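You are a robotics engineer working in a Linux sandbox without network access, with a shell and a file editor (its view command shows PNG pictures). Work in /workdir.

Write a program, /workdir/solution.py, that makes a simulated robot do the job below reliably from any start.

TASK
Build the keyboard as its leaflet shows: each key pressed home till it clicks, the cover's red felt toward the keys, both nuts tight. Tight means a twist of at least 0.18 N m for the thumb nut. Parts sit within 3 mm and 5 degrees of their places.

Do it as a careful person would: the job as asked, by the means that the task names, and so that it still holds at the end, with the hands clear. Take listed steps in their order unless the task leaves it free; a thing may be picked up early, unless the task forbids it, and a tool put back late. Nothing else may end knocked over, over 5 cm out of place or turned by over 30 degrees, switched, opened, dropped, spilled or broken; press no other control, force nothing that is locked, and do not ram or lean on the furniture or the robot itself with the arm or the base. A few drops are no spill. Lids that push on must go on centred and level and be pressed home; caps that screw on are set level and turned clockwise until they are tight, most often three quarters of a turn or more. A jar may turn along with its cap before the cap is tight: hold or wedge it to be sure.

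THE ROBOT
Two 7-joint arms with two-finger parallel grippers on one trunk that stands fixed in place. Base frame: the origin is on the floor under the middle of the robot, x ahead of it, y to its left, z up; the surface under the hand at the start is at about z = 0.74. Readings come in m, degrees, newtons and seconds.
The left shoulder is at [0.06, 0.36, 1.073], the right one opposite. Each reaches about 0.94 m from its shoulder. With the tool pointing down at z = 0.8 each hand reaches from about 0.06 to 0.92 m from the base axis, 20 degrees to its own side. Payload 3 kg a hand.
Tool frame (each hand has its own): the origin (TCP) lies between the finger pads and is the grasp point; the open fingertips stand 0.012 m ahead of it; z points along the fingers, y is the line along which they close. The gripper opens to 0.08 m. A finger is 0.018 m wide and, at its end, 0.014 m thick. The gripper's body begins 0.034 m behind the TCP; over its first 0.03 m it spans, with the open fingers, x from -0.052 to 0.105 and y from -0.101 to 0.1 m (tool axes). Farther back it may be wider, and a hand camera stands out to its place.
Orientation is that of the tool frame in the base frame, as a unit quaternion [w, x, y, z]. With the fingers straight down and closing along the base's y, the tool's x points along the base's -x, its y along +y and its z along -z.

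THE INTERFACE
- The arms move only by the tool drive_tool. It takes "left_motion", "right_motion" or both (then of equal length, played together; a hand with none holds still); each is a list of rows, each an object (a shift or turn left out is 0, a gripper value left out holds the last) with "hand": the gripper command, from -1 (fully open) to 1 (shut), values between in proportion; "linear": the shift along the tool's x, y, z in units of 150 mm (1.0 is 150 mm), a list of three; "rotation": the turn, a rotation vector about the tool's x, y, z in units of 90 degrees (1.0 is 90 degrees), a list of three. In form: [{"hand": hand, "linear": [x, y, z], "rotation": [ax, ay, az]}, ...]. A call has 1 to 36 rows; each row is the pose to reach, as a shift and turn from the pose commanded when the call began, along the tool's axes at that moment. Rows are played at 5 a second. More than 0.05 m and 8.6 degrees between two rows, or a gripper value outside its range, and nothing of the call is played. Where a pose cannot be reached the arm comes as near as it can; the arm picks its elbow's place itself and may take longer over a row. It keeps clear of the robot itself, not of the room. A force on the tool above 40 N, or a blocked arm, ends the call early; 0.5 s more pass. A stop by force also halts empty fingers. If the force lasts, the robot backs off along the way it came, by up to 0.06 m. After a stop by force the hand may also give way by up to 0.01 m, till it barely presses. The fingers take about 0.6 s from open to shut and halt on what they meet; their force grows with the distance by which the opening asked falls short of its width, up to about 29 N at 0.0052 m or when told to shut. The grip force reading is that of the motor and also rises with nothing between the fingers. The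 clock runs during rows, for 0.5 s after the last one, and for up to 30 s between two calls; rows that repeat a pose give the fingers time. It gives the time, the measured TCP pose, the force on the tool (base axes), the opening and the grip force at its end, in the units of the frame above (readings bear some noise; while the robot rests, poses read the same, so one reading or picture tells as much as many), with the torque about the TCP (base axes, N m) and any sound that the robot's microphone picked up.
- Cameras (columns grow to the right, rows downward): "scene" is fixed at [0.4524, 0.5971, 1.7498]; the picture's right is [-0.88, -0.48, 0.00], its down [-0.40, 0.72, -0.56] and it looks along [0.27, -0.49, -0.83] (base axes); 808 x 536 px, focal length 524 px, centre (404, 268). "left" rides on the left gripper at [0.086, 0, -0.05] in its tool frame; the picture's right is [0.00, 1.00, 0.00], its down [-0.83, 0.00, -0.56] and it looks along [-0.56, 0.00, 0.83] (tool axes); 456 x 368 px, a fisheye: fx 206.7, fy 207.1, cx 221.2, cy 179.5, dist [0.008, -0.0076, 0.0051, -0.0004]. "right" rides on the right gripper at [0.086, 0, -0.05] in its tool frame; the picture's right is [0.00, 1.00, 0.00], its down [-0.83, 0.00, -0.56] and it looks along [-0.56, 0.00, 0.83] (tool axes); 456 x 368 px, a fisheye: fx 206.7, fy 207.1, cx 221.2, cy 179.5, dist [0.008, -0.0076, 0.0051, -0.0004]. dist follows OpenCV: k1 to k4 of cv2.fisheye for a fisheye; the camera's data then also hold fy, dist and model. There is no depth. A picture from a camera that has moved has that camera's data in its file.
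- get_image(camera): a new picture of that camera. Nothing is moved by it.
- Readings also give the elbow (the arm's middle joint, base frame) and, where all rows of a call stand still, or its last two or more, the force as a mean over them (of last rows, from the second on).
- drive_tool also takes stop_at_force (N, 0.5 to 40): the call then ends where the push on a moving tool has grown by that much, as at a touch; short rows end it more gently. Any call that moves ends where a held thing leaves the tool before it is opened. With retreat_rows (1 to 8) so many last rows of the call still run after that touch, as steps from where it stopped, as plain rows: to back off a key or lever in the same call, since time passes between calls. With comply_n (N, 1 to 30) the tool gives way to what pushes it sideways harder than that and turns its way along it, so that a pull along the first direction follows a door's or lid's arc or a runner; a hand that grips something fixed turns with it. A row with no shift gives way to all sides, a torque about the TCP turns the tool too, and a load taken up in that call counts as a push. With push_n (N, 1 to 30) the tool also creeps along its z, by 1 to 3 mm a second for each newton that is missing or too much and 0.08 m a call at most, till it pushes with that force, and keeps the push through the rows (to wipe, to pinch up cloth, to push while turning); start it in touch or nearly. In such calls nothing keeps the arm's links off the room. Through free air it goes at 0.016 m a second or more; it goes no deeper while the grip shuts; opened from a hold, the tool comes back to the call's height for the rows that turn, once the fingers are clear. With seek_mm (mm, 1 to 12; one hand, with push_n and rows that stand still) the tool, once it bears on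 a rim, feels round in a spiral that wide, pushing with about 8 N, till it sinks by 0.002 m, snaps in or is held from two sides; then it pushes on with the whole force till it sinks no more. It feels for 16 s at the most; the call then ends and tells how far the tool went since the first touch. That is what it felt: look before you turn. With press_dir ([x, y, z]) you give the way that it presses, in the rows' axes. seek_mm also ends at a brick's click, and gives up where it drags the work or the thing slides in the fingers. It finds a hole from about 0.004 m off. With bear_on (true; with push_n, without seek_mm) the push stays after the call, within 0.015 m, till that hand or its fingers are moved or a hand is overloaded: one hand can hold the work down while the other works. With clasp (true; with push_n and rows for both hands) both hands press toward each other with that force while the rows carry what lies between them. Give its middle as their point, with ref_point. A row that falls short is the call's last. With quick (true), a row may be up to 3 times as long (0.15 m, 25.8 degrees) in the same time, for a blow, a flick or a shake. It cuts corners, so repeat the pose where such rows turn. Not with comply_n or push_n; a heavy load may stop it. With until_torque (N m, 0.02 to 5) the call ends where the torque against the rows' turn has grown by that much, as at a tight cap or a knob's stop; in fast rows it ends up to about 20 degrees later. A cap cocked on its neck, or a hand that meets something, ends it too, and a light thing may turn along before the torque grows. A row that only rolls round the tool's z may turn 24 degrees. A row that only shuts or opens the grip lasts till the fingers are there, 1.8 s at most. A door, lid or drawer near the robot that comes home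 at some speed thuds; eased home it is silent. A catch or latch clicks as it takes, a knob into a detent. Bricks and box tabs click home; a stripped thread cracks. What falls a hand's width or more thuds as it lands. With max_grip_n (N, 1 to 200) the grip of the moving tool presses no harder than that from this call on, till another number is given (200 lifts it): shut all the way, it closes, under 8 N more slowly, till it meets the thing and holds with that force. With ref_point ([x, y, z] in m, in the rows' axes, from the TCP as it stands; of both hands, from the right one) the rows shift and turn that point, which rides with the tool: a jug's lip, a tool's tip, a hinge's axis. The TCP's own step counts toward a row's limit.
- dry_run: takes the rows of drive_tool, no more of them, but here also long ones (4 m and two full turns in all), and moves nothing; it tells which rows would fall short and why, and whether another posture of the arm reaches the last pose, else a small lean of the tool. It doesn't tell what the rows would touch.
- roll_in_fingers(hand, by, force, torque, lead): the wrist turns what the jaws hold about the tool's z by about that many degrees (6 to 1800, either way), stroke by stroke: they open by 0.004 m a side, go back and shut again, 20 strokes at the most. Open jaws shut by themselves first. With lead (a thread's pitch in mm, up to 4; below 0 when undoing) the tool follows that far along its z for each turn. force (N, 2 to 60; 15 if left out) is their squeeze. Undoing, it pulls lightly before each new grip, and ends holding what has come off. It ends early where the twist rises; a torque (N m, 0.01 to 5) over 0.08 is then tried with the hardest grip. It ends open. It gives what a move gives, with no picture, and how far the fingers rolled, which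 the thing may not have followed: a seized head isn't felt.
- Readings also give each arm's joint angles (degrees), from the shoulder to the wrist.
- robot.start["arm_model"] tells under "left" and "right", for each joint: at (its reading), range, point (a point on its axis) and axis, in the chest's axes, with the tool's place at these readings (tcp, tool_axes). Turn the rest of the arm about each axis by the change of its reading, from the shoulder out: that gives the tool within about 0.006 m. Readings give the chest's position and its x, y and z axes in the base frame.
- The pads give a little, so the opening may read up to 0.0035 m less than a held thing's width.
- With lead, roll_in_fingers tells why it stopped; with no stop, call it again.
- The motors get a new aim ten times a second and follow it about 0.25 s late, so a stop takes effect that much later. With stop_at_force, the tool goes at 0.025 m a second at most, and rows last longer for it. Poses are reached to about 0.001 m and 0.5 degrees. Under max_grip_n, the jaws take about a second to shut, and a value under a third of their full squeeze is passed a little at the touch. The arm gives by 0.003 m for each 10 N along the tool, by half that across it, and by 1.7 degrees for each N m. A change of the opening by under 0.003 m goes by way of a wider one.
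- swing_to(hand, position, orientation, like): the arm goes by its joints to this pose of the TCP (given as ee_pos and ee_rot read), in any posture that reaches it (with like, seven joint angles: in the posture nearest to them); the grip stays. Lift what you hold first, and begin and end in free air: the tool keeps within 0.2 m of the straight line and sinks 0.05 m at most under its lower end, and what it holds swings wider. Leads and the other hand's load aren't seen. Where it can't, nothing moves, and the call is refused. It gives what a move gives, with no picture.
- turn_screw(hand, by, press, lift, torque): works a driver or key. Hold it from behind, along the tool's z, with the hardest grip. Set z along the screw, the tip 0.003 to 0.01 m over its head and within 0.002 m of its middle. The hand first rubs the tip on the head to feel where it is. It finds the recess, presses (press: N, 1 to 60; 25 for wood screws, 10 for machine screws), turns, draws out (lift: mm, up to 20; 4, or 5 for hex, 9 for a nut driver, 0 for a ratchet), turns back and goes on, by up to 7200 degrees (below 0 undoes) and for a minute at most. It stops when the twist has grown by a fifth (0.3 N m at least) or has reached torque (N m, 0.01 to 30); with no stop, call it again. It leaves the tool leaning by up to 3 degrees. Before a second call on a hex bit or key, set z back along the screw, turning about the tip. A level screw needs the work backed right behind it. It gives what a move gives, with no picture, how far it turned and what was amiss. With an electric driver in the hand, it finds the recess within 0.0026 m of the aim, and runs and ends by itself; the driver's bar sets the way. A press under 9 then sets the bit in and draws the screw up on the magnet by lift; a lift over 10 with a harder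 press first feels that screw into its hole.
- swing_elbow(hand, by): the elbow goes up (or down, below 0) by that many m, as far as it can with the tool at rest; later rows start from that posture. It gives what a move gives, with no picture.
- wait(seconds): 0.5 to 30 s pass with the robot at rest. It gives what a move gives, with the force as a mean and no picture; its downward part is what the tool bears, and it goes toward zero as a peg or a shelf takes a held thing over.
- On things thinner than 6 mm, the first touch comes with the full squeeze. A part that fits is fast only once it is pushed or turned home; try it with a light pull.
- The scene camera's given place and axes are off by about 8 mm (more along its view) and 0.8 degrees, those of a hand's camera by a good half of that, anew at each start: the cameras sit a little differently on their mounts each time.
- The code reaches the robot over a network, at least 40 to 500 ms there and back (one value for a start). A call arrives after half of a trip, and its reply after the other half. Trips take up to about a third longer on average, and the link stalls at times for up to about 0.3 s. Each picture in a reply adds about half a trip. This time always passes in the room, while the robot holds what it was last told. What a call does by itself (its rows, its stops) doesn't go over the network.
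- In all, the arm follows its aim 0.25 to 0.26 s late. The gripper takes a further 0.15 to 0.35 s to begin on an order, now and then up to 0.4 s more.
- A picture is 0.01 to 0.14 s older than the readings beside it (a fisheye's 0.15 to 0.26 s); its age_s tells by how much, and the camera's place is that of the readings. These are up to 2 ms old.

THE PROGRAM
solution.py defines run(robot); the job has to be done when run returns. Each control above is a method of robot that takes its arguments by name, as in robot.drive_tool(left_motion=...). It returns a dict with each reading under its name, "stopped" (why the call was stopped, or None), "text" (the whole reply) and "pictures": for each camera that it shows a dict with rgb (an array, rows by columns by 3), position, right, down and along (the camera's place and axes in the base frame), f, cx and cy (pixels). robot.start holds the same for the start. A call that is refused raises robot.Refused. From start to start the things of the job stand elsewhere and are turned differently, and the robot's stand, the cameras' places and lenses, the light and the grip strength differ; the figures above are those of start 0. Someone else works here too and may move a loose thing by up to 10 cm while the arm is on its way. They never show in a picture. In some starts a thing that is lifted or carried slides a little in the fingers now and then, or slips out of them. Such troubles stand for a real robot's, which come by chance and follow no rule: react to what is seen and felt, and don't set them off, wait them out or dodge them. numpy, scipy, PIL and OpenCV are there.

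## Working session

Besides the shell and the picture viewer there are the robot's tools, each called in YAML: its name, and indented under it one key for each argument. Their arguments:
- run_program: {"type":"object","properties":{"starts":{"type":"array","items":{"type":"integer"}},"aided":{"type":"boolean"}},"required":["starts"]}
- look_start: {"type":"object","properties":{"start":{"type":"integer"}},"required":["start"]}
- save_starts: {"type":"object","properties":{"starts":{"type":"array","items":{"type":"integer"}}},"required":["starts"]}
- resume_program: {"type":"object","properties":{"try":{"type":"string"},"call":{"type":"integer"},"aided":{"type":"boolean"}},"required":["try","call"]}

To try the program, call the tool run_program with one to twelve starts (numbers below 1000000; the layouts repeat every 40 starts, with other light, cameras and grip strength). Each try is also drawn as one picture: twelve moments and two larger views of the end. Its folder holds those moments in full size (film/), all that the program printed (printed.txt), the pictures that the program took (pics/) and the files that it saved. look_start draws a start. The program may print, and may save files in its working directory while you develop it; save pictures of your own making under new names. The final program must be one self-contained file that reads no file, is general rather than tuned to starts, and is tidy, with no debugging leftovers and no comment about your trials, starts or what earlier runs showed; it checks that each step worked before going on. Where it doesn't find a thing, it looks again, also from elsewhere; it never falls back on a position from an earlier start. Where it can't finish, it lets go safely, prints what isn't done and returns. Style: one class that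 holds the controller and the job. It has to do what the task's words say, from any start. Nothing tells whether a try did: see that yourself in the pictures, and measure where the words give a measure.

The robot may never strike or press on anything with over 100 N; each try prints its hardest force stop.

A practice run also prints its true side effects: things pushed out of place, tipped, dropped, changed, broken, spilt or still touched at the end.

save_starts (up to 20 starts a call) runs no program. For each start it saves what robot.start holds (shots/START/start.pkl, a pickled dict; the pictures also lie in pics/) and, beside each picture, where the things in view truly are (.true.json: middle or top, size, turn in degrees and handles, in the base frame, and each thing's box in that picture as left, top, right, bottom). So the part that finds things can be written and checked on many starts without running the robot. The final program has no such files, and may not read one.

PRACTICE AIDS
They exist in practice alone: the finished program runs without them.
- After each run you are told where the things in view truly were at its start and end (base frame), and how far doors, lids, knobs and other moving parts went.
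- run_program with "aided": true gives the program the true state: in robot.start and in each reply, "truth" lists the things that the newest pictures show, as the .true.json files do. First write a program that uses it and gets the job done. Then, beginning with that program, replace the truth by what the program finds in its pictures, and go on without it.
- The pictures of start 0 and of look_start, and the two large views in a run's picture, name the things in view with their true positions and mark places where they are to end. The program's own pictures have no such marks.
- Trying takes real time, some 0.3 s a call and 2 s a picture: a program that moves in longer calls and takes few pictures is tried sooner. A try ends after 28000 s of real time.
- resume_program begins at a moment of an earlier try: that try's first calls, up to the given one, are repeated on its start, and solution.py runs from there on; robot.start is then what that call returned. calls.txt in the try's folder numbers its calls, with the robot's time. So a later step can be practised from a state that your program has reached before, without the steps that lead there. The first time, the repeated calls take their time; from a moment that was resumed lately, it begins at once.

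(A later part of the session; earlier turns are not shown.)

```bash
cd /workdir && ls && wc -l src/*.py && cat src/a_head.py src/b_geom.py src/c_kit.py
```

```text
ba1.py
ba2.py
baseviews.pkl
build.sh
cal.pkl
cal0.pkl
cam.py
core.py
devwrap.py
dv.py
ed.py
eng.py
ex1.py
ex2.py
ex3.py
ex4.py
ex5.py
ex6.py
geo1.py
geo2.py
geo3.py
layouts.pkl
lg
lib0.py
lib1.py
mk.sh
mock
mock.py
o1.txt
o2.txt
pics
runs
sh.py
shots
solution.py
src
src_bak1
start0
stats.py
stats2.py
t1.py
t10.py
t11.py
t12.py
t13.py
t14.py
t15.py
t16.py
t17.py
t18.py
t19.py
t2.py
t20.py
t21.py
t22.py
t23.py
t24.py
t25.py
t26.py
t27.py
t28.py
t29.py
t3.py
t30.py
t4.py
t5.py
t6.py
t7.py
t8.py
t9.py
t_fing.py
u1.py
u2.py
u3.py
u4.py
u5.py
u6.py
u7.py
u8.py
v
x1.py
x2.py
    23 src/a_head.py
   159 src/b_geom.py
   120 src/c_kit.py
   175 src/d_view.py
    66 src/e_case.py
   284 src/f_find.py
    79 src/f_perch.py
   167 src/g_reach.py
   307 src/h_plan.py
   717 src/i_job.py
  2097 total
"""Builds the one-octave keyboard kit with two arms.

Everything is found with the hand cameras, by fitting solid models of the kit to the pictures.
Poses are 4 x 4 matrices; lengths are in metres, except in the kit's dimensions (mm).
The axes of the case and of every part: x toward the rear, y to the player's left, z up.
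"""
import functools
import itertools
from types import SimpleNamespace as Record

import cv2
import numpy as np
from scipy import ndimage
from scipy.optimize import least_squares
from scipy.spatial import ConvexHull
from scipy.spatial.transform import Rotation

cv2.setNumThreads(1)

MM = 0.001
X, Y, Z = np.eye(3)


# ---------------------------------------------------------------- frames and solids

def unit(v):
    return v / (np.linalg.norm(v, axis=-1, keepdims=True) + 1e-12)


def shift(offset):
    pose = np.eye(4)
    pose[:3, 3] = offset
    return pose


def turn(axis, degrees=1.0):
    """The turn by the rotation vector axis * degrees."""
    pose = np.eye(4)
    pose[:3, :3] = cv2.Rodrigues(np.radians(np.asarray(axis, float) * degrees))[0]
    return pose


def turn_of(pose):
    """The rotation vector of a pose, in degrees."""
    return Rotation.from_matrix(pose[:3, :3]).as_rotvec(degrees=True)


def turn_onto(a, b):
    """The shortest turn that takes direction a onto direction b."""
    normal = np.cross(a, b)
    return turn(unit(normal), np.degrees(np.arctan2(np.linalg.norm(normal), np.dot(a, b))))


def angle(a, b):
    return np.degrees(np.arccos(np.clip(unit(a) @ unit(b), -1, 1)))


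def heading(v):
    return np.degrees(np.arctan2(v[1], v[0]))


def wrap(degrees):
    return (degrees + 180) % 360 - 180


def inverse(pose):
    result = np.eye(4)
    result[:3, :3] = pose[:3, :3].T
    result[:3, 3] = -pose[:3, :3].T @ pose[:3, 3]
    return result


def carry(pose, points):
    return points @ pose[:3, :3].T + pose[:3, 3]


def spun(pose, rotation):
    """The pose, turned about its own origin by a turn given in the outer axes."""
    result = pose.copy()
    result[:3, :3] = rotation[:3, :3] @ pose[:3, :3]
    return result


def gap(a, b):
    """How far two poses are apart: metres and degrees."""
    return np.linalg.norm(a[:3, 3] - b[:3, 3]), np.linalg.norm(turn_of(inverse(a) @ b))


def box(xs, ys, zs):
    return np.array(list(itertools.product(xs, ys, zs)), float) * MM


def drum(x, y, radius, zs, sides=24):
    angles = np.linspace(0, 2 * np.pi, sides, endpoint=False)
    return np.array([(x + radius * np.cos(a), y + radius * np.sin(a), z)
                     for a in angles for z in zs]) * MM


def solid(*pieces, prints=(), spacing=3 * MM):
    """A union of convex pieces, each given by its corners, with points along its edges.

    prints are outlines (lists of corners) drawn on level faces.
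    """
    planes, edges = [], []
    for corners in pieces:
        hull = ConvexHull(corners)
        normals = hull.equations[:, :3]
        planes.append(np.unique(hull.equations.round(7), axis=0))
        for face, neighbours in enumerate(hull.neighbors):
            for opposite, other in enumerate(neighbours):
                if other > face and normals[face] @ normals[other] < 0.9999:
                    ends = corners[np.delete(hull.simplices[face], opposite)]
                    edges.append((*ends, normals[face], normals[other]))
    for outline in prints:
        normal = Z if outline[0, 2] > -MM else -Z
        edges += [(a, b, normal, normal) for a, b in zip(outline, outline[1:])]
    points, along, faces, length = [], [], [], []
    for a, b, first, second in edges:
        count = max(1, round(np.linalg.norm(b - a) / spacing))
        points += [a + (b - a) * (i + 0.5) / count for i in range(count)]
        along += [unit(b - a)] * count
        faces += [(first, second)] * count
        length += [np.linalg.norm(b - a) / count] * count
    points, along, faces, length = map(np.array, (points, along, faces, length))
    shape = Record(planes=np.vstack(planes), corners=np.vstack(pieces),
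                   starts=np.cumsum([0] + [len(p) for p in planes[:-1]]))
    bend = np.sum(faces[:, 0] * faces[:, 1], axis=1)
    printed = bend > 0.9999
    real = np.ones(len(points), bool)
    for this, other in ((0, 1), (1, 0)):
        onward = unit(faces[:, other] - bend[:, None] * faces[:, this])
        real &= printed | ~contains(shape, points + (0.3 * onward - 0.02 * faces[:, this]) * MM)
    shape.points, shape.along, shape.faces = points[real], along[real], faces[real]
    shape.length, shape.sharp = length[real], (printed | (bend < 0.5))[real]
    return shape


def assembled(members):
    """One solid made of (solid, pose) members."""
    shape = Record()
    shape.planes = np.vstack([s.planes @ inverse(pose) for s, pose in members])
    counts = np.cumsum([0] + [len(s.planes) for s, _ in members])
    shape.starts = np.concatenate([s.starts + n for (s, _), n in zip(members, counts)])
    for name in ("points", "corners"):
        setattr(shape, name, np.vstack([carry(pose, getattr(s, name)) for s, pose in members]))
    for name in ("along", "faces"):
        setattr(shape, name, np.vstack([getattr(s, name) @ pose[:3, :3].T for s, pose in members]))
    for name in ("length", "sharp"):
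        setattr(shape, name, np.concatenate([getattr(s, name) for s, _ in members]))
    return shape


def distance_to(shape, points):
    """Roughly how far points lie outside a solid; below zero inside."""
    heights = points @ shape.planes[:, :3].T + shape.planes[:, 3]
    return np.maximum.reduceat(heights, shape.starts, axis=1).min(axis=1)


def contains(shape, points):
    return distance_to(shape, points) < 0


def hides(shape, eye, points, margin=-0.05 * MM):
    """Which points the solid, grown by margin, hides from the eye."""
    normals, offsets = shape.planes[:, :3], shape.planes[:, 3] - margin
    near, far = normals @ eye + offsets, points @ normals.T + offsets
    crossing = near / np.where(near == far, 1e-12, near - far)
    enter = np.where(near > 0, np.where(far < 0, crossing, 2.0), 0.0)
    leave = np.where((near <= 0) & (far > 0), crossing, 1.0)
    return (np.maximum.reduceat(enter, shape.starts, axis=1)
            < np.minimum.reduceat(leave, shape.starts, axis=1)).any(axis=1)




def top_of(shape, points):
    """The height of a solid's top over each point's x and y; zero beside it."""
    slope = shape.planes[:, 2]
    levels = -(points[:, :2] @ shape.planes[:, :2].T + shape.planes[:, 3]) / np.where(abs(slope) < 1e-6, 1e-6, slope)
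    tops = np.minimum.reduceat(np.where(slope > -1e-6, levels, 9), shape.starts, axis=1)
    bottoms = np.maximum.reduceat(np.where(slope > -1e-6, -9, levels), shape.starts, axis=1)
    return np.where(tops > bottoms, np.maximum(tops, 0), 0).max(axis=1)
# ---------------------------------------------------------------- the kit, the bench and the hand

def ring(x, y, z, radius):
    points = drum(x, y, radius, [z], sides=12)
    return np.vstack([points, points[:1]])


def rectangle(xs, ys, z):
    return box(xs, ys, [z])[[0, 1, 3, 2, 0]]


def part_kind(family, shade, shape, holds, holes=()):
    """A kind of part. holes are places and normals. A hold is the axis along which the fingers
    close, the sides that they may come from, and the middle and size of the block they grip."""
    low, high = shape.corners.min(axis=0), shape.corners.max(axis=0)
    grid = np.array(list(itertools.product(*np.linspace(low, high, 24).T)))
    return Record(family=family, shade=shade, shape=shape, size=high - low,
                  middle=grid[distance_to(shape, grid) < 1e-6].mean(axis=0),
                  holes=[(np.array(place) * MM, normal) for place, normal in holes],
                  holds=[(axis, sides, np.array(place) * MM, np.array(size) * MM)
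                         for axis, sides, place, size in holds])


def white_key(left_notch, right_notch):
    tail = (-11 + 6.25 * right_notch, 11 - 6.25 * left_notch)
    middle, width = sum(tail) / 2, tail[1] - tail[0]
    places = [(x, middle, width) for x in (-4, 14, 32, 48)] + [(-32, 0, 22), (-49, 0, 22)]
    return part_kind(
        "white", "light", solid(box((-60, -18), (-11, 11), (-9, 9)), box((-19, 60), tail, (-9, 9))),
        holds=[(axis, (side, -side), (x, y, 0), (0, w, 18))
               for axis, side in ((Y, Z), (Z, Y)) for x, y, w in places],
        holes=[((-40, 0, -9), -Z), ((40, middle, -9), -Z)])


def black_key():
    raised = np.vstack([box((-38.3, 22.7), (-5.9, 5.9), [2.6]), box((-32, 22.7), (-4.8, 4.8), [14.7])])
    return part_kind(
        "black", "dark", solid(box((-38.3, 38.5), (-5.9, 5.9), (-15, 2.7)), raised),
        holds=[(axis, (side, -side), (x, 0, 0), (0, 11, 30))
               for axis, side in ((Y, Z), (Z, Y)) for x in (-4, -21, 12)]
        + [(X, (Y, -Y), (0, 0, z), (77, 12, 0)) for z in (-6, -2, -10)]
        + [(X, (Z, -Z), (0, y, -6), (77, 0, 18)) for y in (0, -4, 4)])


def cover():
    return part_kind(
        "cover", "dark", solid(box((-24, 24), (-95.5, 95.5), (-5, 5)), prints=[ring(8, y, 5, 3) for y in STUDS]),
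        holds=[(X, (Z,), (0, y, 0), (48, 0, 10)) for y in (23.5, 0, -25, 50, -45, 82, -66)],
        holes=[((8, y, 5), Z) for y in STUDS])


def thumb_nut():
    shape = solid(drum(0, 0, 12.4, (-1.5, 6.5)), drum(0, 0, 6.5, (-6.5, -1.4), sides=16),
                  prints=[ring(0, 0, z, 2.5) for z in (6.5, -6.5)])
    shape.mirrors = True
    return part_kind("nut", "shiny", shape, holds=[(Y, (Z, -Z), (x, 0, 2.5), (0, 25, 8)) for x in (0, -3, 3)]
                     + [(Y, (X, -X), (0, 0, 2.5), (0, 25, 0))], holes=[((0, 0, 6.5), Z), ((0, 0, -6.5), -Z)])


def pin(x, y):
    return np.vstack([drum(x, y, 2.3, (-1, 6.4), sides=8), drum(x, y, 1.1, [9.4], sides=8)])


PALM = np.vstack([box((-16, 19), (-98, 98), [-35]), box((-26, 26), (-102, 102), [-75]),
                  box((-32, 32), (-102, 102), (-100, -128))])
HAND_BODY = [PALM, box((-52, -20), (-18, 18), (-85, -45)), drum(0, 0, 55, (-290, -128), sides=8),
             np.vstack([box([x], (-16, 16), [z]) for x, z in ((101, -54), (79, -66), (115, -76), (93, -90))])]


def fingers(opening_mm):
    """Both fingers' pieces, in the tool frame like the body with its camera and wrist."""
    pieces = []
    for side in (-1, 1):
        inner, step, tip, knuckle = side * (opening_mm / 2 + np.array([0, 3, 14, 26]))
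        pieces += [box((-9, 9), (inner, tip), (-7, 12.4)),
                   np.vstack([box((-9, 9), (step, tip), [-6]), box((-11, 11), (step, knuckle), (-28, -35))])]
    return pieces


@functools.cache
def hand_in_view(opening_mm):
    return solid(PALM, *fingers(opening_mm), spacing=1)


STUDS = (70.5, -70.5)
WHITE_ROW = [(82.25 - 23.5 * i, notch) for i, notch in enumerate(
    ["right", "both", "left", "right", "both", "both", "left", "no"])]
BLACK_ROW = (70.5, 47, 0, -23.5, -47)
KINDS = {"right-notch key": white_key(0, 1), "both-notch key": white_key(1, 1),
         "left-notch key": white_key(1, 0), "no-notch key": white_key(0, 0),
         "black key": black_key(), "cover": cover(), "nut": thumb_nut()}

# The leaflet's steps in their order: each a kind of part and its seat in the case. Of the five keys of
# the third picture, the plain one goes in before its neighbour, so that the fingers can take it out again
# if it lies the wrong way round.
STEPS = ([(f"{notch}-notch key", shift(np.array([0, y, 9]) * MM)) for y, notch in WHITE_ROW[:6] + WHITE_ROW[:5:-1]]
         + [("black key", shift(np.array([21.5, y, 15]) * MM)) for y in BLACK_ROW]
         + [("cover", shift(np.array([70, 0, 23.5]) * MM))]
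         + [("nut", shift(np.array([78, y, 34.5]) * MM)) for y in STUDS])

PIN_PLACES = np.array(
    [(0, y) + place[:2] / MM for y, notch in WHITE_ROW for place, _ in KINDS[f"{notch}-notch key"].holes]
    + [(x, y) for y in BLACK_ROW for x in (-0.5, 51.5)])
CASE_PIECES = [box((-65.8, 94), (-106, 150), (-14, -0.3)), box((-65.8, 94), (95.7, 150), (-14, 8)),
               box((-65.8, 94), (-106, -95.7), (-14, 8)), box((61.8, 94), (-95.5, 95.5), (-14, 17.8)),
               *[drum(78, y, 2.7, (17, 39), sides=8) for y in STUDS]]
CASE = solid(*CASE_PIECES, *[pin(x, y) for x, y in PIN_PLACES],
             prints=[rectangle((41, 55), ys, 8.6) for ys in ((103.5, 120.7), (125.3, 142.5))]
             + [rectangle((-60.8, 89.5), (99, 147), 8.6), box([-60], (-95.5, 95.5), [-0.2])])

# The bench, in the axes of the case: the board under it and the leaflet stand behind it.
TABLE_Z, BOARD_Z, CASE_Z = 0.74, 0.752, 0.766
BOARD = solid(box((-161, 179.5), (-368.7, 411.3), (-26, -14)), spacing=10 * MM)
LEDGE_X, LEDGE_Z = 189 * MM, (55 * MM, 77 * MM)
BRACKETS = [box((189, 380), (y - 9, y + 9), (-26, 60)) for y in (-569, -179, 221, 611)]
STAND = solid(np.vstack([box([x], (-578, 620), [z]) for x, z in ((189, 55), (189, 77), (355, 336), (380, 55))]),
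              *BRACKETS, spacing=1)
FURNITURE = solid(box((-161, 179.5), (-368.7, 411.3), (-26, -14)), *BRACKETS, spacing=1)
TABLE_TOP = ((-0.40, 0.26), (-0.555, 0.595))
CASE_BULK = solid(*CASE_PIECES, box((-43, 55), (-88, 88), (-1, 9.5)), spacing=1)
```

```bash
cd /workdir && cat src/d_view.py src/e_case.py
```

```text
# ---------------------------------------------------------------- pictures and model fitting

def camera_pose(picture):
    """A camera's pose as the robot gives it."""
    left, _, right = np.linalg.svd(np.array([picture[k] for k in ("right", "down", "along")]).T)
    pose = shift(picture["position"])
    pose[:3, :3] = left @ right
    return pose


def make_view(picture, mount, tool, opening):
    """A hand camera's picture, with the mask of the pixels that the hand itself leaves free."""
    view = Record(rgb=cv2.GaussianBlur(picture["rgb"].astype(np.float32), (0, 0), 0.6),
                  focal=np.array([picture["f"], picture["fy"]]), dist=np.array(picture["dist"]),
                  centre=np.array([picture["cx"], picture["cy"]]), tool=tool,
                  given=camera_pose(picture), pose=camera_pose(picture) @ mount)
    rows, columns = view.rgb.shape[:2]
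    pixels = np.dstack(np.meshgrid(np.arange(0, columns, 2), np.arange(0, rows, 2)))
    view.rays = rays(view, pixels).astype(np.float32)
    free = ~silhouette(view, hand_in_view(round(opening / MM)), tool, 1.5 * MM)
    free &= np.linalg.norm(pixels - view.centre, axis=2) < 0.48 * columns
    view.free = ndimage.binary_erosion(free).astype(np.float32)
    return view


def stretch(view, theta):
    return 1 + sum(k * theta ** (2 * i + 2) for i, k in enumerate(view.dist))


def project(view, points):
    local = (points - view.pose[:3, 3]) @ view.pose[:3, :3]
    radius = np.hypot(local[..., 0], local[..., 1]) + 1e-12
    theta = np.minimum(np.arctan2(radius, local[..., 2]), 1.6)
    return local[..., :2] * (theta * stretch(view, theta) / radius)[..., None] * view.focal + view.centre


def rays(view, pixels):
    flat = (pixels - view.centre) / view.focal
    radius = np.linalg.norm(flat, axis=-1, keepdims=True) + 1e-12
    theta = radius / stretch(view, radius / stretch(view, radius))
    return np.concatenate([flat * np.sin(theta) / radius, np.cos(theta)], -1) @ view.pose[:3, :3].T


def silhouette(view, shape, pose, margin=0.0):
    """The pixels (on a map of half the picture's size) that a solid, grown by margin, covers."""
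    mask = np.zeros(view.rays.shape[:2], bool)
    outline = project(view, carry(pose, np.vstack([shape.points, shape.corners])))[:, ::-1] / 2
    more = 3 + max(margin, 0) / MM
    (top, left), (bottom, right) = (np.maximum(end, 0).astype(int) for end in (outline.min(axis=0) - more, outline.max(axis=0) + more))
    directions = view.rays[top:bottom, left:right] @ pose[:3, :3]
    eye = carry(inverse(pose), view.pose[:3, 3])
    mask[top:bottom, left:right] = hides(shape, eye, eye + directions.reshape(-1, 3), margin).reshape(directions.shape[:2])
    return mask


def sample(image, pixels):
    """An image's values at pixels given as rows x columns x 2; zero outside it."""
    return cv2.remap(image, pixels.astype(np.float32), None, cv2.INTER_LINEAR)


def sample_half(image, pixels):
    """The same for a map of half the picture's size, at pixels in an array of any shape."""
    flat = pixels.reshape(len(pixels), -1, 2) / 2
    return sample(image, flat).reshape(pixels.shape[:-1]) if pixels.size else np.zeros(0)


def visible_edges(view, shape, pose, blockers=(), rim_only=False):
    """The points on a solid's edges that a view shows, with their ways across the edge."""
    eye = carry(inverse(pose), view.pose[:3, 3])
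    facing = np.einsum("nfi,ni->nf", shape.faces, shape.points - eye) < 0
    rim = facing[:, 0] != facing[:, 1]
    chosen = np.flatnonzero(rim if rim_only else rim | (facing[:, 0] & shape.sharp))
    chosen = chosen[sample_half(view.free, project(view, carry(pose, shape.points[chosen]))) > 0.9]
    local = shape.points[chosen]
    across = np.cross(unit(local - eye), shape.along[chosen])
    seen_length = shape.length[chosen] * np.linalg.norm(across, axis=1)
    outward = np.sum(across * shape.faces[chosen].sum(axis=1), axis=1) >= 0
    across = unit(across) * np.where(outward, 1, -1)[:, None]
    keep = ~hides(shape, eye, local)
    if rim_only:
        keep &= ~hides(shape, eye, eye + 2 * (local + 0.5 * MM * across - eye))
    points = carry(pose, local)
    for other, where in blockers:
        back = inverse(where)
        keep &= ~hides(other, carry(back, view.pose[:3, 3]), carry(back, points), 0.8 * MM)
    if hasattr(shape, "mirrors"):
        # A polished face that mirrors the ground cannot be told from it.
        sight, faces = unit(local - eye)[:, None], shape.faces[chosen]
        mirrored = sight - 2 * np.sum(sight * faces, axis=2, keepdims=True) * faces
        seen_length *= np.where((facing[chosen] & (mirrored @ pose[2, :3] > 0)).any(axis=1), 1, 0.1)
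    pixel = np.linalg.norm(local - eye, axis=1) / view.focal[0]
    return Record(points=points[keep], across=across[keep] @ pose[:3, :3].T, pixel=pixel[keep],
                  along=shape.along[chosen][keep] @ pose[:3, :3].T,
                  weight=np.minimum(seen_length / pixel, 4)[keep])


def lines_across(view, edges, offsets, aside=0.0):
    """Pixels on short lines across the edges; offsets and aside are in pixels."""
    middle = edges.points + aside * edges.pixel[:, None] * edges.along
    start = project(view, middle)
    step = project(view, middle + edges.pixel[:, None] * edges.across) - start
    return start[:, None] + offsets[:, None] * step[:, None]


def contrast(view, edges, reach):
    """How strong an edge (0 to 1) the picture has at offsets of up to reach pixels."""
    offsets = np.arange(-reach - 0.75, reach + 0.76, 0.25)
    colours = sum(sample(view.rgb, lines_across(view, edges, offsets, aside))
                  for aside in (-1.2, 0, 1.2)) / 3
    slope = np.linalg.norm(colours[:, 6:] - colours[:, :-6], axis=2)
    level = colours.mean(axis=(1, 2))[:, None]
    return offsets[3:-3], slope / (slope + 4 + 0.08 * level)


def boundary(shade):
    """A measure like contrast, for where the evidence of a part of this shade ends."""
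    def measure(view, edges, reach):
        offsets = np.arange(-reach - 4, reach + 4.1)
        sums = np.cumsum(sample_half(view.evidence[shade], lines_across(view, edges, offsets)), axis=1)
        step = (2 * sums[:, 4:-4] - sums[:, :-8] - sums[:, 8:]) / 8
        return offsets[4:-4] + 0.5, np.maximum(step, 0)
    return measure


def moved(pose, step, axes):
    """The pose, shifted and turned about its origin by a step (m, degrees) in the given axes."""
    return shift(axes @ step[:3]) @ spun(pose, turn(axes @ step[3:]))


def fit(views, shape, pose, slack, reaches, blockers=(), measure=contrast, axes=np.eye(3), prior=None):
    """Moves a solid till its edges lie on those in the pictures.

    slack is how far it may lie from the prior pose, along (mm) and about (degrees) the axes.
    reaches gives for each round how many pixels far an edge is looked for.
    """
    prior = pose if prior is None else prior
    stiffness = np.diag(1 / (np.array(slack) * [MM, MM, MM, 1, 1, 1]) ** 2)
    for reach in reaches:
        rows, misses, weights = [np.zeros((0, 6))], [[]], [[]]
        for view in views:
            edges = visible_edges(view, shape, pose, blockers, rim_only=measure is not contrast)
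            if len(edges.points):
                offsets, strength = measure(view, edges, reach)
                peaks = strength * (strength == ndimage.maximum_filter1d(strength, 3))
                peaks[:, [0, -1]] = 0
                best = np.argmax(peaks * np.exp(-0.5 * (offsets / reach) ** 2), axis=1)
                lever = np.radians(np.cross(edges.points - pose[:3, 3], edges.across))
                rows.append(np.hstack([edges.across @ axes, lever @ axes]) / edges.pixel[:, None])
                misses.append(offsets[best])
                weights.append(edges.weight * peaks[np.arange(len(best)), best] ** 2)
        rows, misses, weights = map(np.concatenate, (rows, misses, weights))
        pull = np.concatenate([(prior[:3, 3] - pose[:3, 3]) @ axes, turn_of(prior @ inverse(pose)) @ axes])
        step = np.zeros(6)
        for spread in reach * np.array([1, 0.5, 0.3, 0.3]):
            weighted = rows.T * (0.15 * weights / (1 + ((rows @ step - misses) / spread) ** 2) ** 2)
            step = np.linalg.solve(weighted @ rows + stiffness, weighted @ misses + stiffness @ pull)
        pose = moved(pose, step, axes)
    return pose


def support(views, shape, pose, blockers=(), unforeseen=False):
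    """The share of a solid's visible edges that the pictures bear out, and their length in pixels.

    With unforeseen, edges that other things explain do not count.
    """
    borne, length = 0.0, 1e-6
    for view in views:
        edges = visible_edges(view, shape, pose, blockers)
        if len(edges.points):
            offsets, strength = contrast(view, edges, 2)
            near = strength[:, abs(offsets) <= 0.75].max(axis=1)
            counts = sample(view.unforeseen, project(view, edges.points)[None])[0] if unforeseen else 1
            borne += edges.weight @ (counts * near * (near >= 0.97 * strength.max(axis=1)))
            length += edges.weight @ (0.4 + 0.6 * counts * np.ones(len(near)))
    return borne / length, length


# ---------------------------------------------------------------- the case and the cameras' mounts

def plan_grid(middle, half_x, half_y, cell):
    """Points (rows along x, columns along y) on a level rectangle."""
    xs, ys = (np.arange(-round(h / cell), round(h / cell) + 1) * cell for h in (half_x, half_y))
    return np.dstack([*np.meshgrid(xs, ys, indexing="ij"), np.zeros((len(xs), len(ys)))]) + middle


def spot_case(view, middle, half_x, half_y):
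    """Where the case's brass pins and red rim fit a picture best, and how well (up to 1)."""
    red, green, blue = np.log(view.rgb + 8).transpose(2, 0, 1)
    free = cv2.resize(view.free, red.shape[::-1])
    brass = cv2.morphologyEx(np.minimum(red, green + 0.15) - blue, cv2.MORPH_TOPHAT, np.ones((13, 13)))
    cues = np.dstack([np.clip(brass / 0.3 - 0.3, 0, 1),
                      np.clip((red - green - 0.15) / 0.15, 0, 1) * (green < blue + 0.2)]) * free[..., None]
    cell = 2 * MM
    grid = plan_grid(middle + 4 * MM * Z, half_x + 0.17, half_y + 0.17, cell)
    seen = cv2.GaussianBlur(sample(cues.astype(np.float32), project(view, grid)), (0, 0), 1)
    best = Record(score=-1)
    for yaw in range(-20, 21, 2):
        x, y, _ = (plan_grid(np.zeros(3), 0.17, 0.17, cell) @ turn(Z, yaw)[:3, :3] / MM).transpose(2, 0, 1)
        bed = (abs(x) < 60) & (abs(y) < 95)
        panel = (abs(x - 15) < 75) & (abs(y - 123) < 24)
        rim = (x > -68) & (x < 94) & (y > -108) & (y < 151) & ~bed & ~panel & ((x < 0) | (abs(y) > 95))
        pins = np.any([np.hypot(x - a, y - b) < 3 for a, b in PIN_PLACES], axis=0)
        score = sum(cv2.matchTemplate(seen[..., i].copy(), (mark / mark.sum() - bed / bed.sum()).astype(np.float32),
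                                      cv2.TM_CCORR) * weight for i, mark, weight in ((0, pins, 1.0), (1, rim, 0.4)))
        row, column = np.unravel_index(score.argmax(), score.shape)
        if score.max() > best.score:
            place = grid[row + len(x) // 2, column + len(x) // 2] - 4 * MM * Z
            best = Record(score=score.max(), pose=shift(place) @ turn(Z, yaw))
    return best


def sight_case(view, guess):
    """The case's pose in a picture from a camera that may sit well off its given place."""
    start = spot_case(view, guess[:3, 3], 0.03, 0.03).pose
    toward = unit(view.pose[:3, 3] - start[:3, 3]) * MM
    poses = [fit([view], CASE, shift(toward * d) @ start, (15, 15, 15, 2, 2, 2), (6, 5, 4, 3, 3, 2, 1.5))
             for d in (-10, 0, 10)]
    return max(((support([view], CASE, pose)[0], pose) for pose in poses), key=lambda found: found[0])


def solve_mounts(sightings, case):
    """The case's pose and each camera's offset from its given pose.

    A sighting holds a hand, its camera's given pose, and the case's pose as that camera saw it.
    """
    def small(values):
        return shift(values[:3] * MM) @ turn(values[3:])

    def unpack(values):
        return case @ small(values[:6]), {"left": small(values[6:12]), "right": small(values[12:])}

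    def misses(values):
        pose, mounts = unpack(values)
        rows = [[(pose[2, 3] - CASE_Z) / (0.7 * MM)], pose[:2, 2] / 0.001,
                values[6:] / np.tile([5, 5, 8, 0.5, 0.5, 0.5], 2)]
        for hand, given, seen in sightings:
            error = inverse(pose) @ given @ mounts[hand] @ seen
            rows += [error[:3, 3] / (0.7 * MM), turn_of(error) / 0.3]
        return np.concatenate(rows)

    return unpack(least_squares(misses, np.zeros(18), loss="soft_l1", f_scale=2).x)
```

```bash
cd /workdir && cat src/f_find.py src/f_perch.py
```

```text
# ---------------------------------------------------------------- finding the loose parts

# Seen from above: each family's length, least and greatest width (mm), and the ways it can lie.
FOOTPRINTS = {"cover": (186, 42, 58), "white": (116, 12, 30), "black": (72, 12, 38), "nut": (17, 14, 32)}
LYING = {"cover": [turn(Z, 90)],
         "white": [np.eye(4), turn(X, 90), turn(X, -90)],
         "black": [np.eye(4), turn(X, 90), turn(X, -90)],
         "nut": [np.eye(4), turn(X, 180), turn(Y, 90)]}
NAMES = {family: [name for name, kind in KINDS.items() if kind.family == family] for family in FOOTPRINTS}


def ramp(values, low, high):
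    return np.clip((values - low) / (high - low), 0, 1)


def plain_colour(colours, mask):
    """The colour that a plain surface has all over a picture, whatever lies on it."""
    size, colours, mask = mask.shape[::-1], colours[::2, ::2], mask[::2, ::2]
    u, v = np.mgrid[-1:1:mask.shape[0] * 1j, -1:1:mask.shape[1] * 1j]
    terms = np.dstack([1 + 0 * u, u, v, u * u, u * v, v * v])
    plain = np.median(colours[mask], axis=0) + 0 * colours
    for tolerance in (0.4, 0.25, 0.15, 0.1):
        weighted = terms[mask].T * np.exp(-(abs(colours - plain)[mask].max(axis=1) / tolerance) ** 2)
        plain = plain + terms @ np.linalg.solve(weighted @ terms[mask] + 0.3 * np.eye(6), weighted @ (colours - plain)[mask])
    for blur, tolerance in ((10, 0.14), (6, 0.1), (4, 0.08)):
        weight = mask * np.exp(-(abs(colours - plain).max(axis=2) / tolerance) ** 4)
        total = cv2.GaussianBlur((colours - plain) * weight[..., None], (0, 0), blur)
        plain = plain + total / (cv2.GaussianBlur(weight, (0, 0), blur)[..., None] + 0.03)
    return cv2.resize(plain.astype(np.float32), size)


def weigh_evidence(view, case, built):
    """Adds to a view the maps of where it shows something light, dark or shiny on the board or the table."""
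    colours = np.log(view.rgb[::2, ::2] + 6)
    eye, directions = carry(inverse(case), view.pose[:3, 3]), view.rays.reshape(-1, 3) @ case[:3, :3]
    top, foot = (eye + directions * (case[2, 3] - height + eye[2]) / np.maximum(-directions[:, 2:], 0.05)
                 for height in (BOARD_Z, TABLE_Z))
    usable = (directions[:, 2] < -0.25) & ~hides(STAND, eye, foot, 3 * MM)
    for axis, (low, high) in enumerate(TABLE_TOP):
        usable &= (foot[:, axis] > low) & (foot[:, axis] < high)
    usable = usable.reshape(view.free.shape) & (view.free > 0.5)
    for shape, pose in built:
        usable &= ~silhouette(view, shape, pose, 2.5 * MM)
    board = usable & (distance_to(BOARD, top - 5 * MM * Z) < -1.5 * MM).reshape(usable.shape)
    table = usable & ~hides(BOARD, eye, foot, 2 * MM).reshape(usable.shape)
    light, dark, shiny, view.known = np.zeros((4, *usable.shape), np.float32)
    if board.sum() > 200:
        lighter = (colours - plain_colour(colours, board)).mean(axis=2)
        light += board * ramp(lighter, 0.06, 0.22)
        dark += board * ramp(lighter, -0.15, -0.75)
        detail = abs(lighter - cv2.GaussianBlur(lighter, (0, 0), 1))
        shiny += ndimage.binary_erosion(board, iterations=3) * ramp(detail, 0.025, 0.06)
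        view.known += board
    if table.sum() > 200:
        change = colours - plain_colour(colours, table)
        paler, lighter = change @ np.array([0.5, -1, 0.5], np.float32), change.mean(axis=2)
        other = np.maximum(ramp(paler, 0.04, 0.11), ramp(abs(lighter + 0.1), 0.5, 0.7))
        light += table * other * ramp(lighter, 0.1, 0.35)
        dark += table * other * ramp(lighter, 0.45, 0.25)
        shiny += table * other
        view.known += table
    shiny = cv2.morphologyEx(np.maximum(light, shiny), cv2.MORPH_CLOSE, cv2.getStructuringElement(cv2.MORPH_ELLIPSE, (5, 5))) * view.known
    view.evidence = {"light": light, "dark": dark, "shiny": shiny}


def settle(kind, pose, heights, spans=(0.25, 0.12, 0.03, 0.006), bias=np.zeros(3)):
    """The pose in which a part comes to rest when let down; bias shifts its centre of mass."""
    tilts = np.array(list(itertools.product(np.linspace(-1, 1, 13), repeat=2)))
    for span in spans:
        middle, points = carry(pose, kind.middle) + bias, carry(pose, kind.shape.points)
        lifts = (height_at(heights, points) - points[:, 2] - span * tilts @ (points - middle)[:, :2].T).max(axis=1)
        best = np.argmin(lifts + span * MM * np.linalg.norm(tilts, axis=1))
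        tip = turn(np.degrees(span * np.cross([*tilts[best], 0], Z)))
        pose = shift(middle + lifts[best] * Z) @ tip @ shift(-middle) @ pose
    return pose


def resting_poses(kind, pose, heights):
    """How a part may rest at a place: near the board's edge it may lie level or tipped."""
    poses = [settle(kind, pose, heights)]
    if np.ptp(height_at(heights, carry(pose, 1.2 * kind.shape.points))) > 2 * MM:
        for way in (X, -X, Y, -Y):
            other = settle(kind, pose, heights, bias=min(8 * MM, kind.size.max() / 8) * way)
            if all(gap(other, known)[1] > 3 for known in poses):
                poses.append(other)
    return poses


def nearest_views(views, point, count=3):
    """The views that show a point best."""
    def worth(view):
        offset = view.pose[:3, 3] - point
        around = point + drum(0, 0, 25, [0], sides=8)
        return sample_half(view.free, project(view, around)).mean() ** 2 * offset[2] / (offset @ offset)
    worths = np.array([worth(view) for view in views])
    return [views[i] for i in np.argsort(-worths)[:count] if worths[i] > 0.45 * worths.max()]


def filling(views, kind, pose):
    """How much of a part's outline the views show filled with its shade, and how much of its surroundings."""
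    sums = np.full((2, 2), [0, 1e-6])
    for view in views:
        inside = silhouette(view, kind.shape, pose)
        around = ndimage.binary_dilation(inside, iterations=4) & ~ndimage.binary_dilation(inside)
        sums += [((view.evidence[kind.shade] * view.known)[mask].sum(), view.known[mask].sum()) for mask in (inside, around)]
    return sums[:, 0] / sums[:, 1]


def hole_darkness(views, kind, pose):
    """How much darker than their surroundings the holes look that a part should show."""
    found = [0.0]
    for view, (place, normal) in itertools.product(views, kind.holes):
        eye = carry(inverse(pose), view.pose[:3, 3])
        if unit(eye - place) @ normal > 0.4:
            pixels = project(view, carry(pose, place + np.array([drum(0, 0, r, [0], sides=8) for r in (1, 4.2)])))
            if sample_half(view.free, pixels).min() > 0.9:
                middle, around = np.median(np.log(sample(view.rgb, pixels).mean(axis=2) + 6), axis=1)
                found.append(np.clip(around - middle, -0.1, 0.5))
    return sum(found) / max(len(found) - 1, 1)


def judged(views, name, pose, blockers):
    """A part as a guess, with a score for how well the views bear it out."""
    kind = KINDS[name]
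    borne, length = support(views, kind.shape, pose, blockers)
    inside, around = filling(views, kind, pose)
    holes = hole_darkness(views, kind, pose)
    score = borne + 0.3 * (inside - around) + (0.4 * (holes - 0.12) if holes else 0)
    if name == "nut":
        # A nut's hub shows only faintly, so here each edge counts that is borne out at all.
        outline = sum(0.1 * view.focal[0] / gap(view.pose, pose)[0] for view in views)
        score += (borne - 0.2) * (length / outline - 1)
    return Record(name=name, pose=pose, borne=borne, length=length, inside=inside, around=around, score=score)


def fit_resting(views, name, pose, heights, blockers, rough=False):
    """Fits a part that rests on the ground to the views."""
    kind = KINDS[name]
    if rough:
        pose = fit(views, kind.shape, pose, (15, 15, 0.3, 0.3, 0.3, 10), (9, 6, 4), blockers, boundary(kind.shade))
        pose = settle(kind, pose, heights, (0.05, 0.01))
    level = min(angle(Z, way * axis) for axis in pose[:3, :3].T for way in (1, -1)) < 1.5
    slack = (4, 4, 0.3, 0.3, 0.3, 4) if level else (4, 4, 1, 2, 2, 4)
    return fit(views, kind.shape, pose, slack, (4, 3, 2, 1.5), blockers)


def variants(name, pose):
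    """The parts and poses that have much the same outline as the given one."""
    family = KINDS[name].family
    turns = {"white": [turn(X, 180)], "cover": [turn(Z, 180)]}.get(family, [])
    return [(other, pose @ way) for other in NAMES[family] for way in [np.eye(4)] + turns]


def leaning_nuts(views, place, heights, blockers):
    """Guesses for a nut that stands on its rim or leans on something."""
    shape, guesses = KINDS["nut"].shape, []
    for tilt, yaw in itertools.product((25, 55, 90, 125, 155), range(0, 360, 30)):
        pose = shift(place) @ turn(Z, yaw) @ turn(Y, tilt)
        pose[2, 3] += height_at(heights, place) - carry(pose, shape.corners)[:, 2].min()
        pose = fit(views, shape, pose, (6, 6, 3, 15, 15, 15), (8, 6, 4, 3, 2, 1.5))
        guesses.append(judged(views, "nut", pose, blockers))
        points = carry(pose, shape.points)
        ground = height_at(heights, pose[:3, 3] + 1.2 * (points - pose[:3, 3]))
        can_stand = np.ptp(ground) > 2 * MM or abs(pose[2, 2]) < 0.2
        guesses[-1].score -= (0.08 if can_stand else 0.3) + ramp(abs((points[:, 2] - height_at(heights, points)).min()), MM, 15 * MM)
    return guesses


def identify(views, family, place, yaw, heights, blockers, expected=None):
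    """The part of a family that best explains what the views show at a place, with its rivals by name."""
    guesses, name = [], NAMES[family][1 % len(NAMES[family])]
    if expected:
        guesses.append(judged(views, expected.name, fit_resting(views, expected.name, expected.pose, heights, blockers), blockers))
    for rest, flip in itertools.product(LYING[family], (0, 90, 180, 270) if family == "nut" else (0, 180)):
        if not flip or family in ("white", "black") or abs(rest[2, 2]) < 0.5:
            for pose in resting_poses(KINDS[name], shift(place) @ turn(Z, yaw + flip) @ rest, heights):
                guesses.append(judged(views, name, fit_resting(views, name, pose, heights, blockers, rough=True), blockers))
    if family == "nut" and expected:
        guesses += leaning_nuts(views, place, heights, blockers)
    leaders = []
    for guess in sorted(guesses, key=lambda guess: -guess.score):
        if len(leaders) < 3 and all(gap(guess.pose, other.pose)[1] > 4 for other in leaders):
            leaders.append(guess)
    for leader in leaders:
        for name, pose in variants(leader.name, leader.pose):
            if leader.score > leaders[0].score - 0.25 and family != "nut":
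                pose = settle(KINDS[name], pose, heights, (0.03, 0.006))
                guesses.append(judged(views, name, fit_resting(views, name, pose, heights, blockers), blockers))
    guesses.sort(key=lambda guess: guess.score)
    return Record(**vars(guesses[-1]), rivals={guess.name: guess for guess in guesses}, inspected=False, perched=False)


def credible(part):
    return part.borne > 0.3 and part.inside - part.around > 0.15 and part.length > 60


def has_gone(views, part):
    """Whether the views plainly show that a part is not where it was."""
    kind = KINDS[part.name]
    plain = [view for view in views if np.linalg.norm(view.pose[:3, 3] - part.pose[:3, 3]) < 0.28
             and sample_half(view.known, project(view, carry(part.pose, kind.shape.points))).mean() > 0.6]
    return (bool(plain) and filling(plain, kind, part.pose)[0] < 0.5 * part.inside
            and support(plain, kind.shape, part.pose)[0] < 0.25)


def fit_held(view, name, held):
    """Where a gripped part sits in the tool frame, and whether it slid or swung between the pads."""
    shape, axes, before = KINDS[name].shape, view.tool[:3, :3], view.tool @ held
    firm = fit([view], shape, before, (1.5, 0.5, 0.4, 1, 0.6, 0.6), (5, 4, 3, 2, 1.5), axes=axes)
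    found = [(support([view], shape, firm)[0] + 0.07, firm)]
    slide = held[:3, 0] * [1, 0, 1] if abs(held[1, 0]) < 0.5 else X
    for distance, swing in itertools.product((0, 3, -3, 7, -7, 12, -12), (0, 6, -6)):
        start = view.tool @ shift(distance * MM * slide) @ turn(Y, swing) @ held
        pose = fit([view], shape, start, (3, 0.5, 2, 1, 3, 0.7), (5, 4, 3, 2, 1.5), axes=axes)
        distance, degrees = gap(pose, before)
        found.append((support([view], shape, pose)[0] - distance / 0.4 - degrees / 400, pose))
    pose = max(found, key=lambda each: each[0])[1]
    return inverse(view.tool) @ pose, bool(np.greater(gap(pose, before), (2 * MM, 2)).any())


def evidence_from_above(views, shade, points):
    """What the views together say about points just over the ground; near views count most."""
    total, weights = 0, 1
    for view in views:
        pixels = project(view, points) / 2
        offsets = view.pose[:3, 3] - points
        weight = (offsets[..., 2] / np.sum(offsets ** 2, axis=-1)) ** 4
        weights = weights + weight * sample(view.known, pixels)
        total = total + weight * sample(view.unexplained[shade], pixels)
    return (total / weights).astype(np.float32)


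def likely_places(seen, family):
    """Yields the cells (2 mm) of a plan that look like a part's middle, with its heading and likeness."""
    length, inner, outer = FOOTPRINTS[family]
    x, y, _ = (plan_grid(np.zeros(3), *[(length / 2 + 16) * MM] * 2, 2 * MM) / MM).transpose(2, 0, 1)
    yaws, scores = np.arange(0, 180, 180 if family == "nut" else 6), []
    for yaw in np.radians(yaws):
        along, across = abs(x * np.cos(yaw) + y * np.sin(yaw)), abs(y * np.cos(yaw) - x * np.sin(yaw))
        inside = (along < length / 2) & (across < inner / 2)
        around = (along < length / 2 + 14) & (across < outer / 2 + 8) & ((along > length / 2 + 6) | (across > outer / 2))
        scores.append(cv2.filter2D(seen, -1, (inside / inside.sum() - 0.7 * around / around.sum()).astype(np.float32)))
    best = np.max(scores, axis=0)
    rows, columns = np.nonzero((best == ndimage.maximum_filter(best, 9)) & (best > 0.18))
    for row, column in sorted(zip(rows, columns), key=lambda cell: -best[cell]):
        yield row, column, yaws[np.argmax([score[row, column] for score in scores])], best[row, column]


def explain(views, part):
    """Takes a known part out of what the views leave unexplained."""
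    for view in views:
        covered = silhouette(view, KINDS[part.name].shape, part.pose, 4 * MM)
        for evidence in view.unexplained.values():
            evidence[covered] = 0


def search(views, grid, heights, built, known, wanted):
    """Looks over a plan grid for parts besides the known ones; wanted gives how many of each family."""
    found = []
    grid[..., 2] = height_at(heights, grid) + 8 * MM
    for view in views:
        view.unexplained = {shade: evidence.copy() for shade, evidence in view.evidence.items()}
    for part in known:
        explain(views, part)
    for family, count in wanted.items():
        earlier = len(found)
        shade, (length, _, _), tries = KINDS[NAMES[family][0]].shade, FOOTPRINTS[family], count + 3
        places = likely_places(evidence_from_above(views, shade, grid), family) if count > 0 else ()
        for row, column, yaw, likeness in places:
            near = nearest_views(views, grid[row, column])
            line = grid[row, column] + np.outer(np.linspace(-0.45, 0.45, 15) * length * MM, turn(Z, yaw)[:3, 0])
            if not count or not tries or evidence_from_above(near, shade, line[None]).mean() < 0.7 * likeness:
                continue
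            blockers = built + [(KINDS[part.name].shape, part.pose) for part in known + found
                                if gap(part.pose, shift(grid[row, column]))[0] < 0.15]
            part, tries = identify(near, family, grid[row, column], yaw, heights, blockers), tries - 1
            if credible(part):
                found.append(part)
                explain(views, part)
                count -= part.borne > 0.5
        found[earlier:] = sorted(found[earlier:], key=lambda part: -part.score)[:wanted[family]]
    return found


# ---------------------------------------------------------------- finding a part that has fallen onto the case

PERCHED_SLACK = (6, 6, 6, 6, 6, 6)


def mark_known_edges(view, shape):
    """Adds to a view the mask of the pixels that lie off the edges of a solid given in the base frame."""
    edges = visible_edges(view, shape, np.eye(4))
    ends = project(view, edges.points[:, None] + np.array([[-1.5], [1.5]]) * MM * edges.along[:, None])
    view.unforeseen = np.ones(view.rgb.shape[:2], np.float32)
    cv2.polylines(view.unforeseen, list(np.round(ends * 16).astype(np.int32)), False, 0, 2, shift=4)


def unforeseen_edges(views, grid):
    """The edges that the views show on a plan grid besides the known ones, as numbers with twice their angle."""
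    field = 0
    for view in views:
        pixels = project(view, grid)
        along_x, along_y = np.gradient(np.log(sample(view.rgb, pixels) + 25), axis=(0, 1))
        slopes = along_x + 1j * along_y
        usable = sample(view.unforeseen, pixels) * sample(view.free, pixels / 2)
        field = field + usable * np.sum(slopes ** 2, axis=2) / (np.sum(abs(slopes) ** 2, axis=2) + 0.006)
    return [cv2.GaussianBlur(part.astype(np.float32), (0, 0), 1.5)[::2, ::2] for part in (field.real, field.imag)]


def outline_pattern(shape, pose):
    """A pattern like unforeseen_edges (2 mm cells) for a solid's upper edges as seen from above."""
    points, along = carry(pose, shape.points), shape.along @ pose[:3, :3].T
    upper = ((shape.faces @ pose[2, :3]).max(axis=1) > 0.7) & (abs(along[:, 2]) < 0.5)
    cells = np.round(points[upper, :2] / (2 * MM)).astype(int)
    pattern = np.zeros(2 * abs(cells).max(axis=0) + 1, complex)
    np.add.at(pattern, tuple((cells + abs(cells).max(axis=0)).T),
              shape.length[upper] / shape.length[upper].sum() * (along[upper, 1] - 1j * along[upper, 0]) ** 2)
    return pattern.real.astype(np.float32), pattern.imag.astype(np.float32)


def perched_starts(views, kind, middle, half_x, half_y):
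    """Level poses of a part at which the views have the most edges that nothing else explains."""
    grids = [plan_grid(middle * [1, 1, 0] + (CASE_Z + level * MM) * Z, half_x, half_y, MM) for level in range(8, 57, 6)]
    fields, found = [unforeseen_edges(views, grid) for grid in grids], []
    for rest, yaw in itertools.product(LYING[kind.family], range(0, 360, 6)):
        if yaw % 180 == 0 or kind.family != "nut" or abs(rest[2, 2]) < 0.5:
            pose = turn(Z, yaw) @ rest
            pattern, top = outline_pattern(kind.shape, pose), carry(pose, kind.shape.corners)[:, 2].max()
            for grid, field in zip(grids, fields):
                likeness = sum(cv2.filter2D(seen, -1, wanted, borderType=cv2.BORDER_CONSTANT) for seen, wanted in zip(field, pattern))
                row, column = np.unravel_index(likeness.argmax(), likeness.shape)
                found.append((likeness.max(), shift(grid[2 * row, 2 * column] - top * Z) @ pose))
    starts = []
    for _, pose in sorted(found, key=lambda each: -each[0]):
        if len(starts) < 24 and all(np.greater(gap(pose, other), (8 * MM, 14)).any() for other in starts):
            starts.append(pose)
    return starts


def find_perched(views, name, middle, half_x, half_y, built, guesses=()):
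    """The pose of a part on or against the built solids that best explains the views."""
    kind, blockers = KINDS[name], [(assembled(built), np.eye(4))]
    heights, found = draw_heights(built), []
    for view in views:
        mark_known_edges(view, blockers[0][0])

    def refine(pose, reaches, blocking):
        pose = fit(views, kind.shape, pose, PERCHED_SLACK, reaches, blocking)
        points = carry(pose, kind.shape.points)
        sunk = np.quantile(height_at(heights, points) - points[:, 2], 0.95)
        return support(views, kind.shape, pose, blocking, unforeseen=True)[0] - ramp(sunk, 2 * MM, 20 * MM), pose

    for start in [*guesses, *perched_starts(views, kind, middle, half_x, half_y)]:
        across = np.cross(Z, start[:3, np.argmax(kind.size * (1 - abs(start[2, :3])))])
        found += [refine(spun(start, turn(across, tilt)), (8, 6, 4, 3, 2), ()) for tilt in (0, 9, -9)]
    leaders = sorted(found, key=lambda each: -each[0])[:4]
    found = [refine(pose @ turn(axis, degrees), (5, 4, 3, 2, 1.5), blockers) for _, pose in leaders
             for axis, degrees in ((X, 0), (X, 90), (X, -90), (X, 180), (Y, 180), (Z, 180), (X, 20), (X, -20))]
    worth, pose = max(found, key=lambda each: each[0] + 0.3 * hole_darkness(views, kind, each[1]) + 0.02 * each[1][2, 2])
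    part = judged(views, name, pose, blockers)
    return Record(**vars(part), rivals={name: part}, inspected=False, perched=True) if worth > 0.25 else None
```

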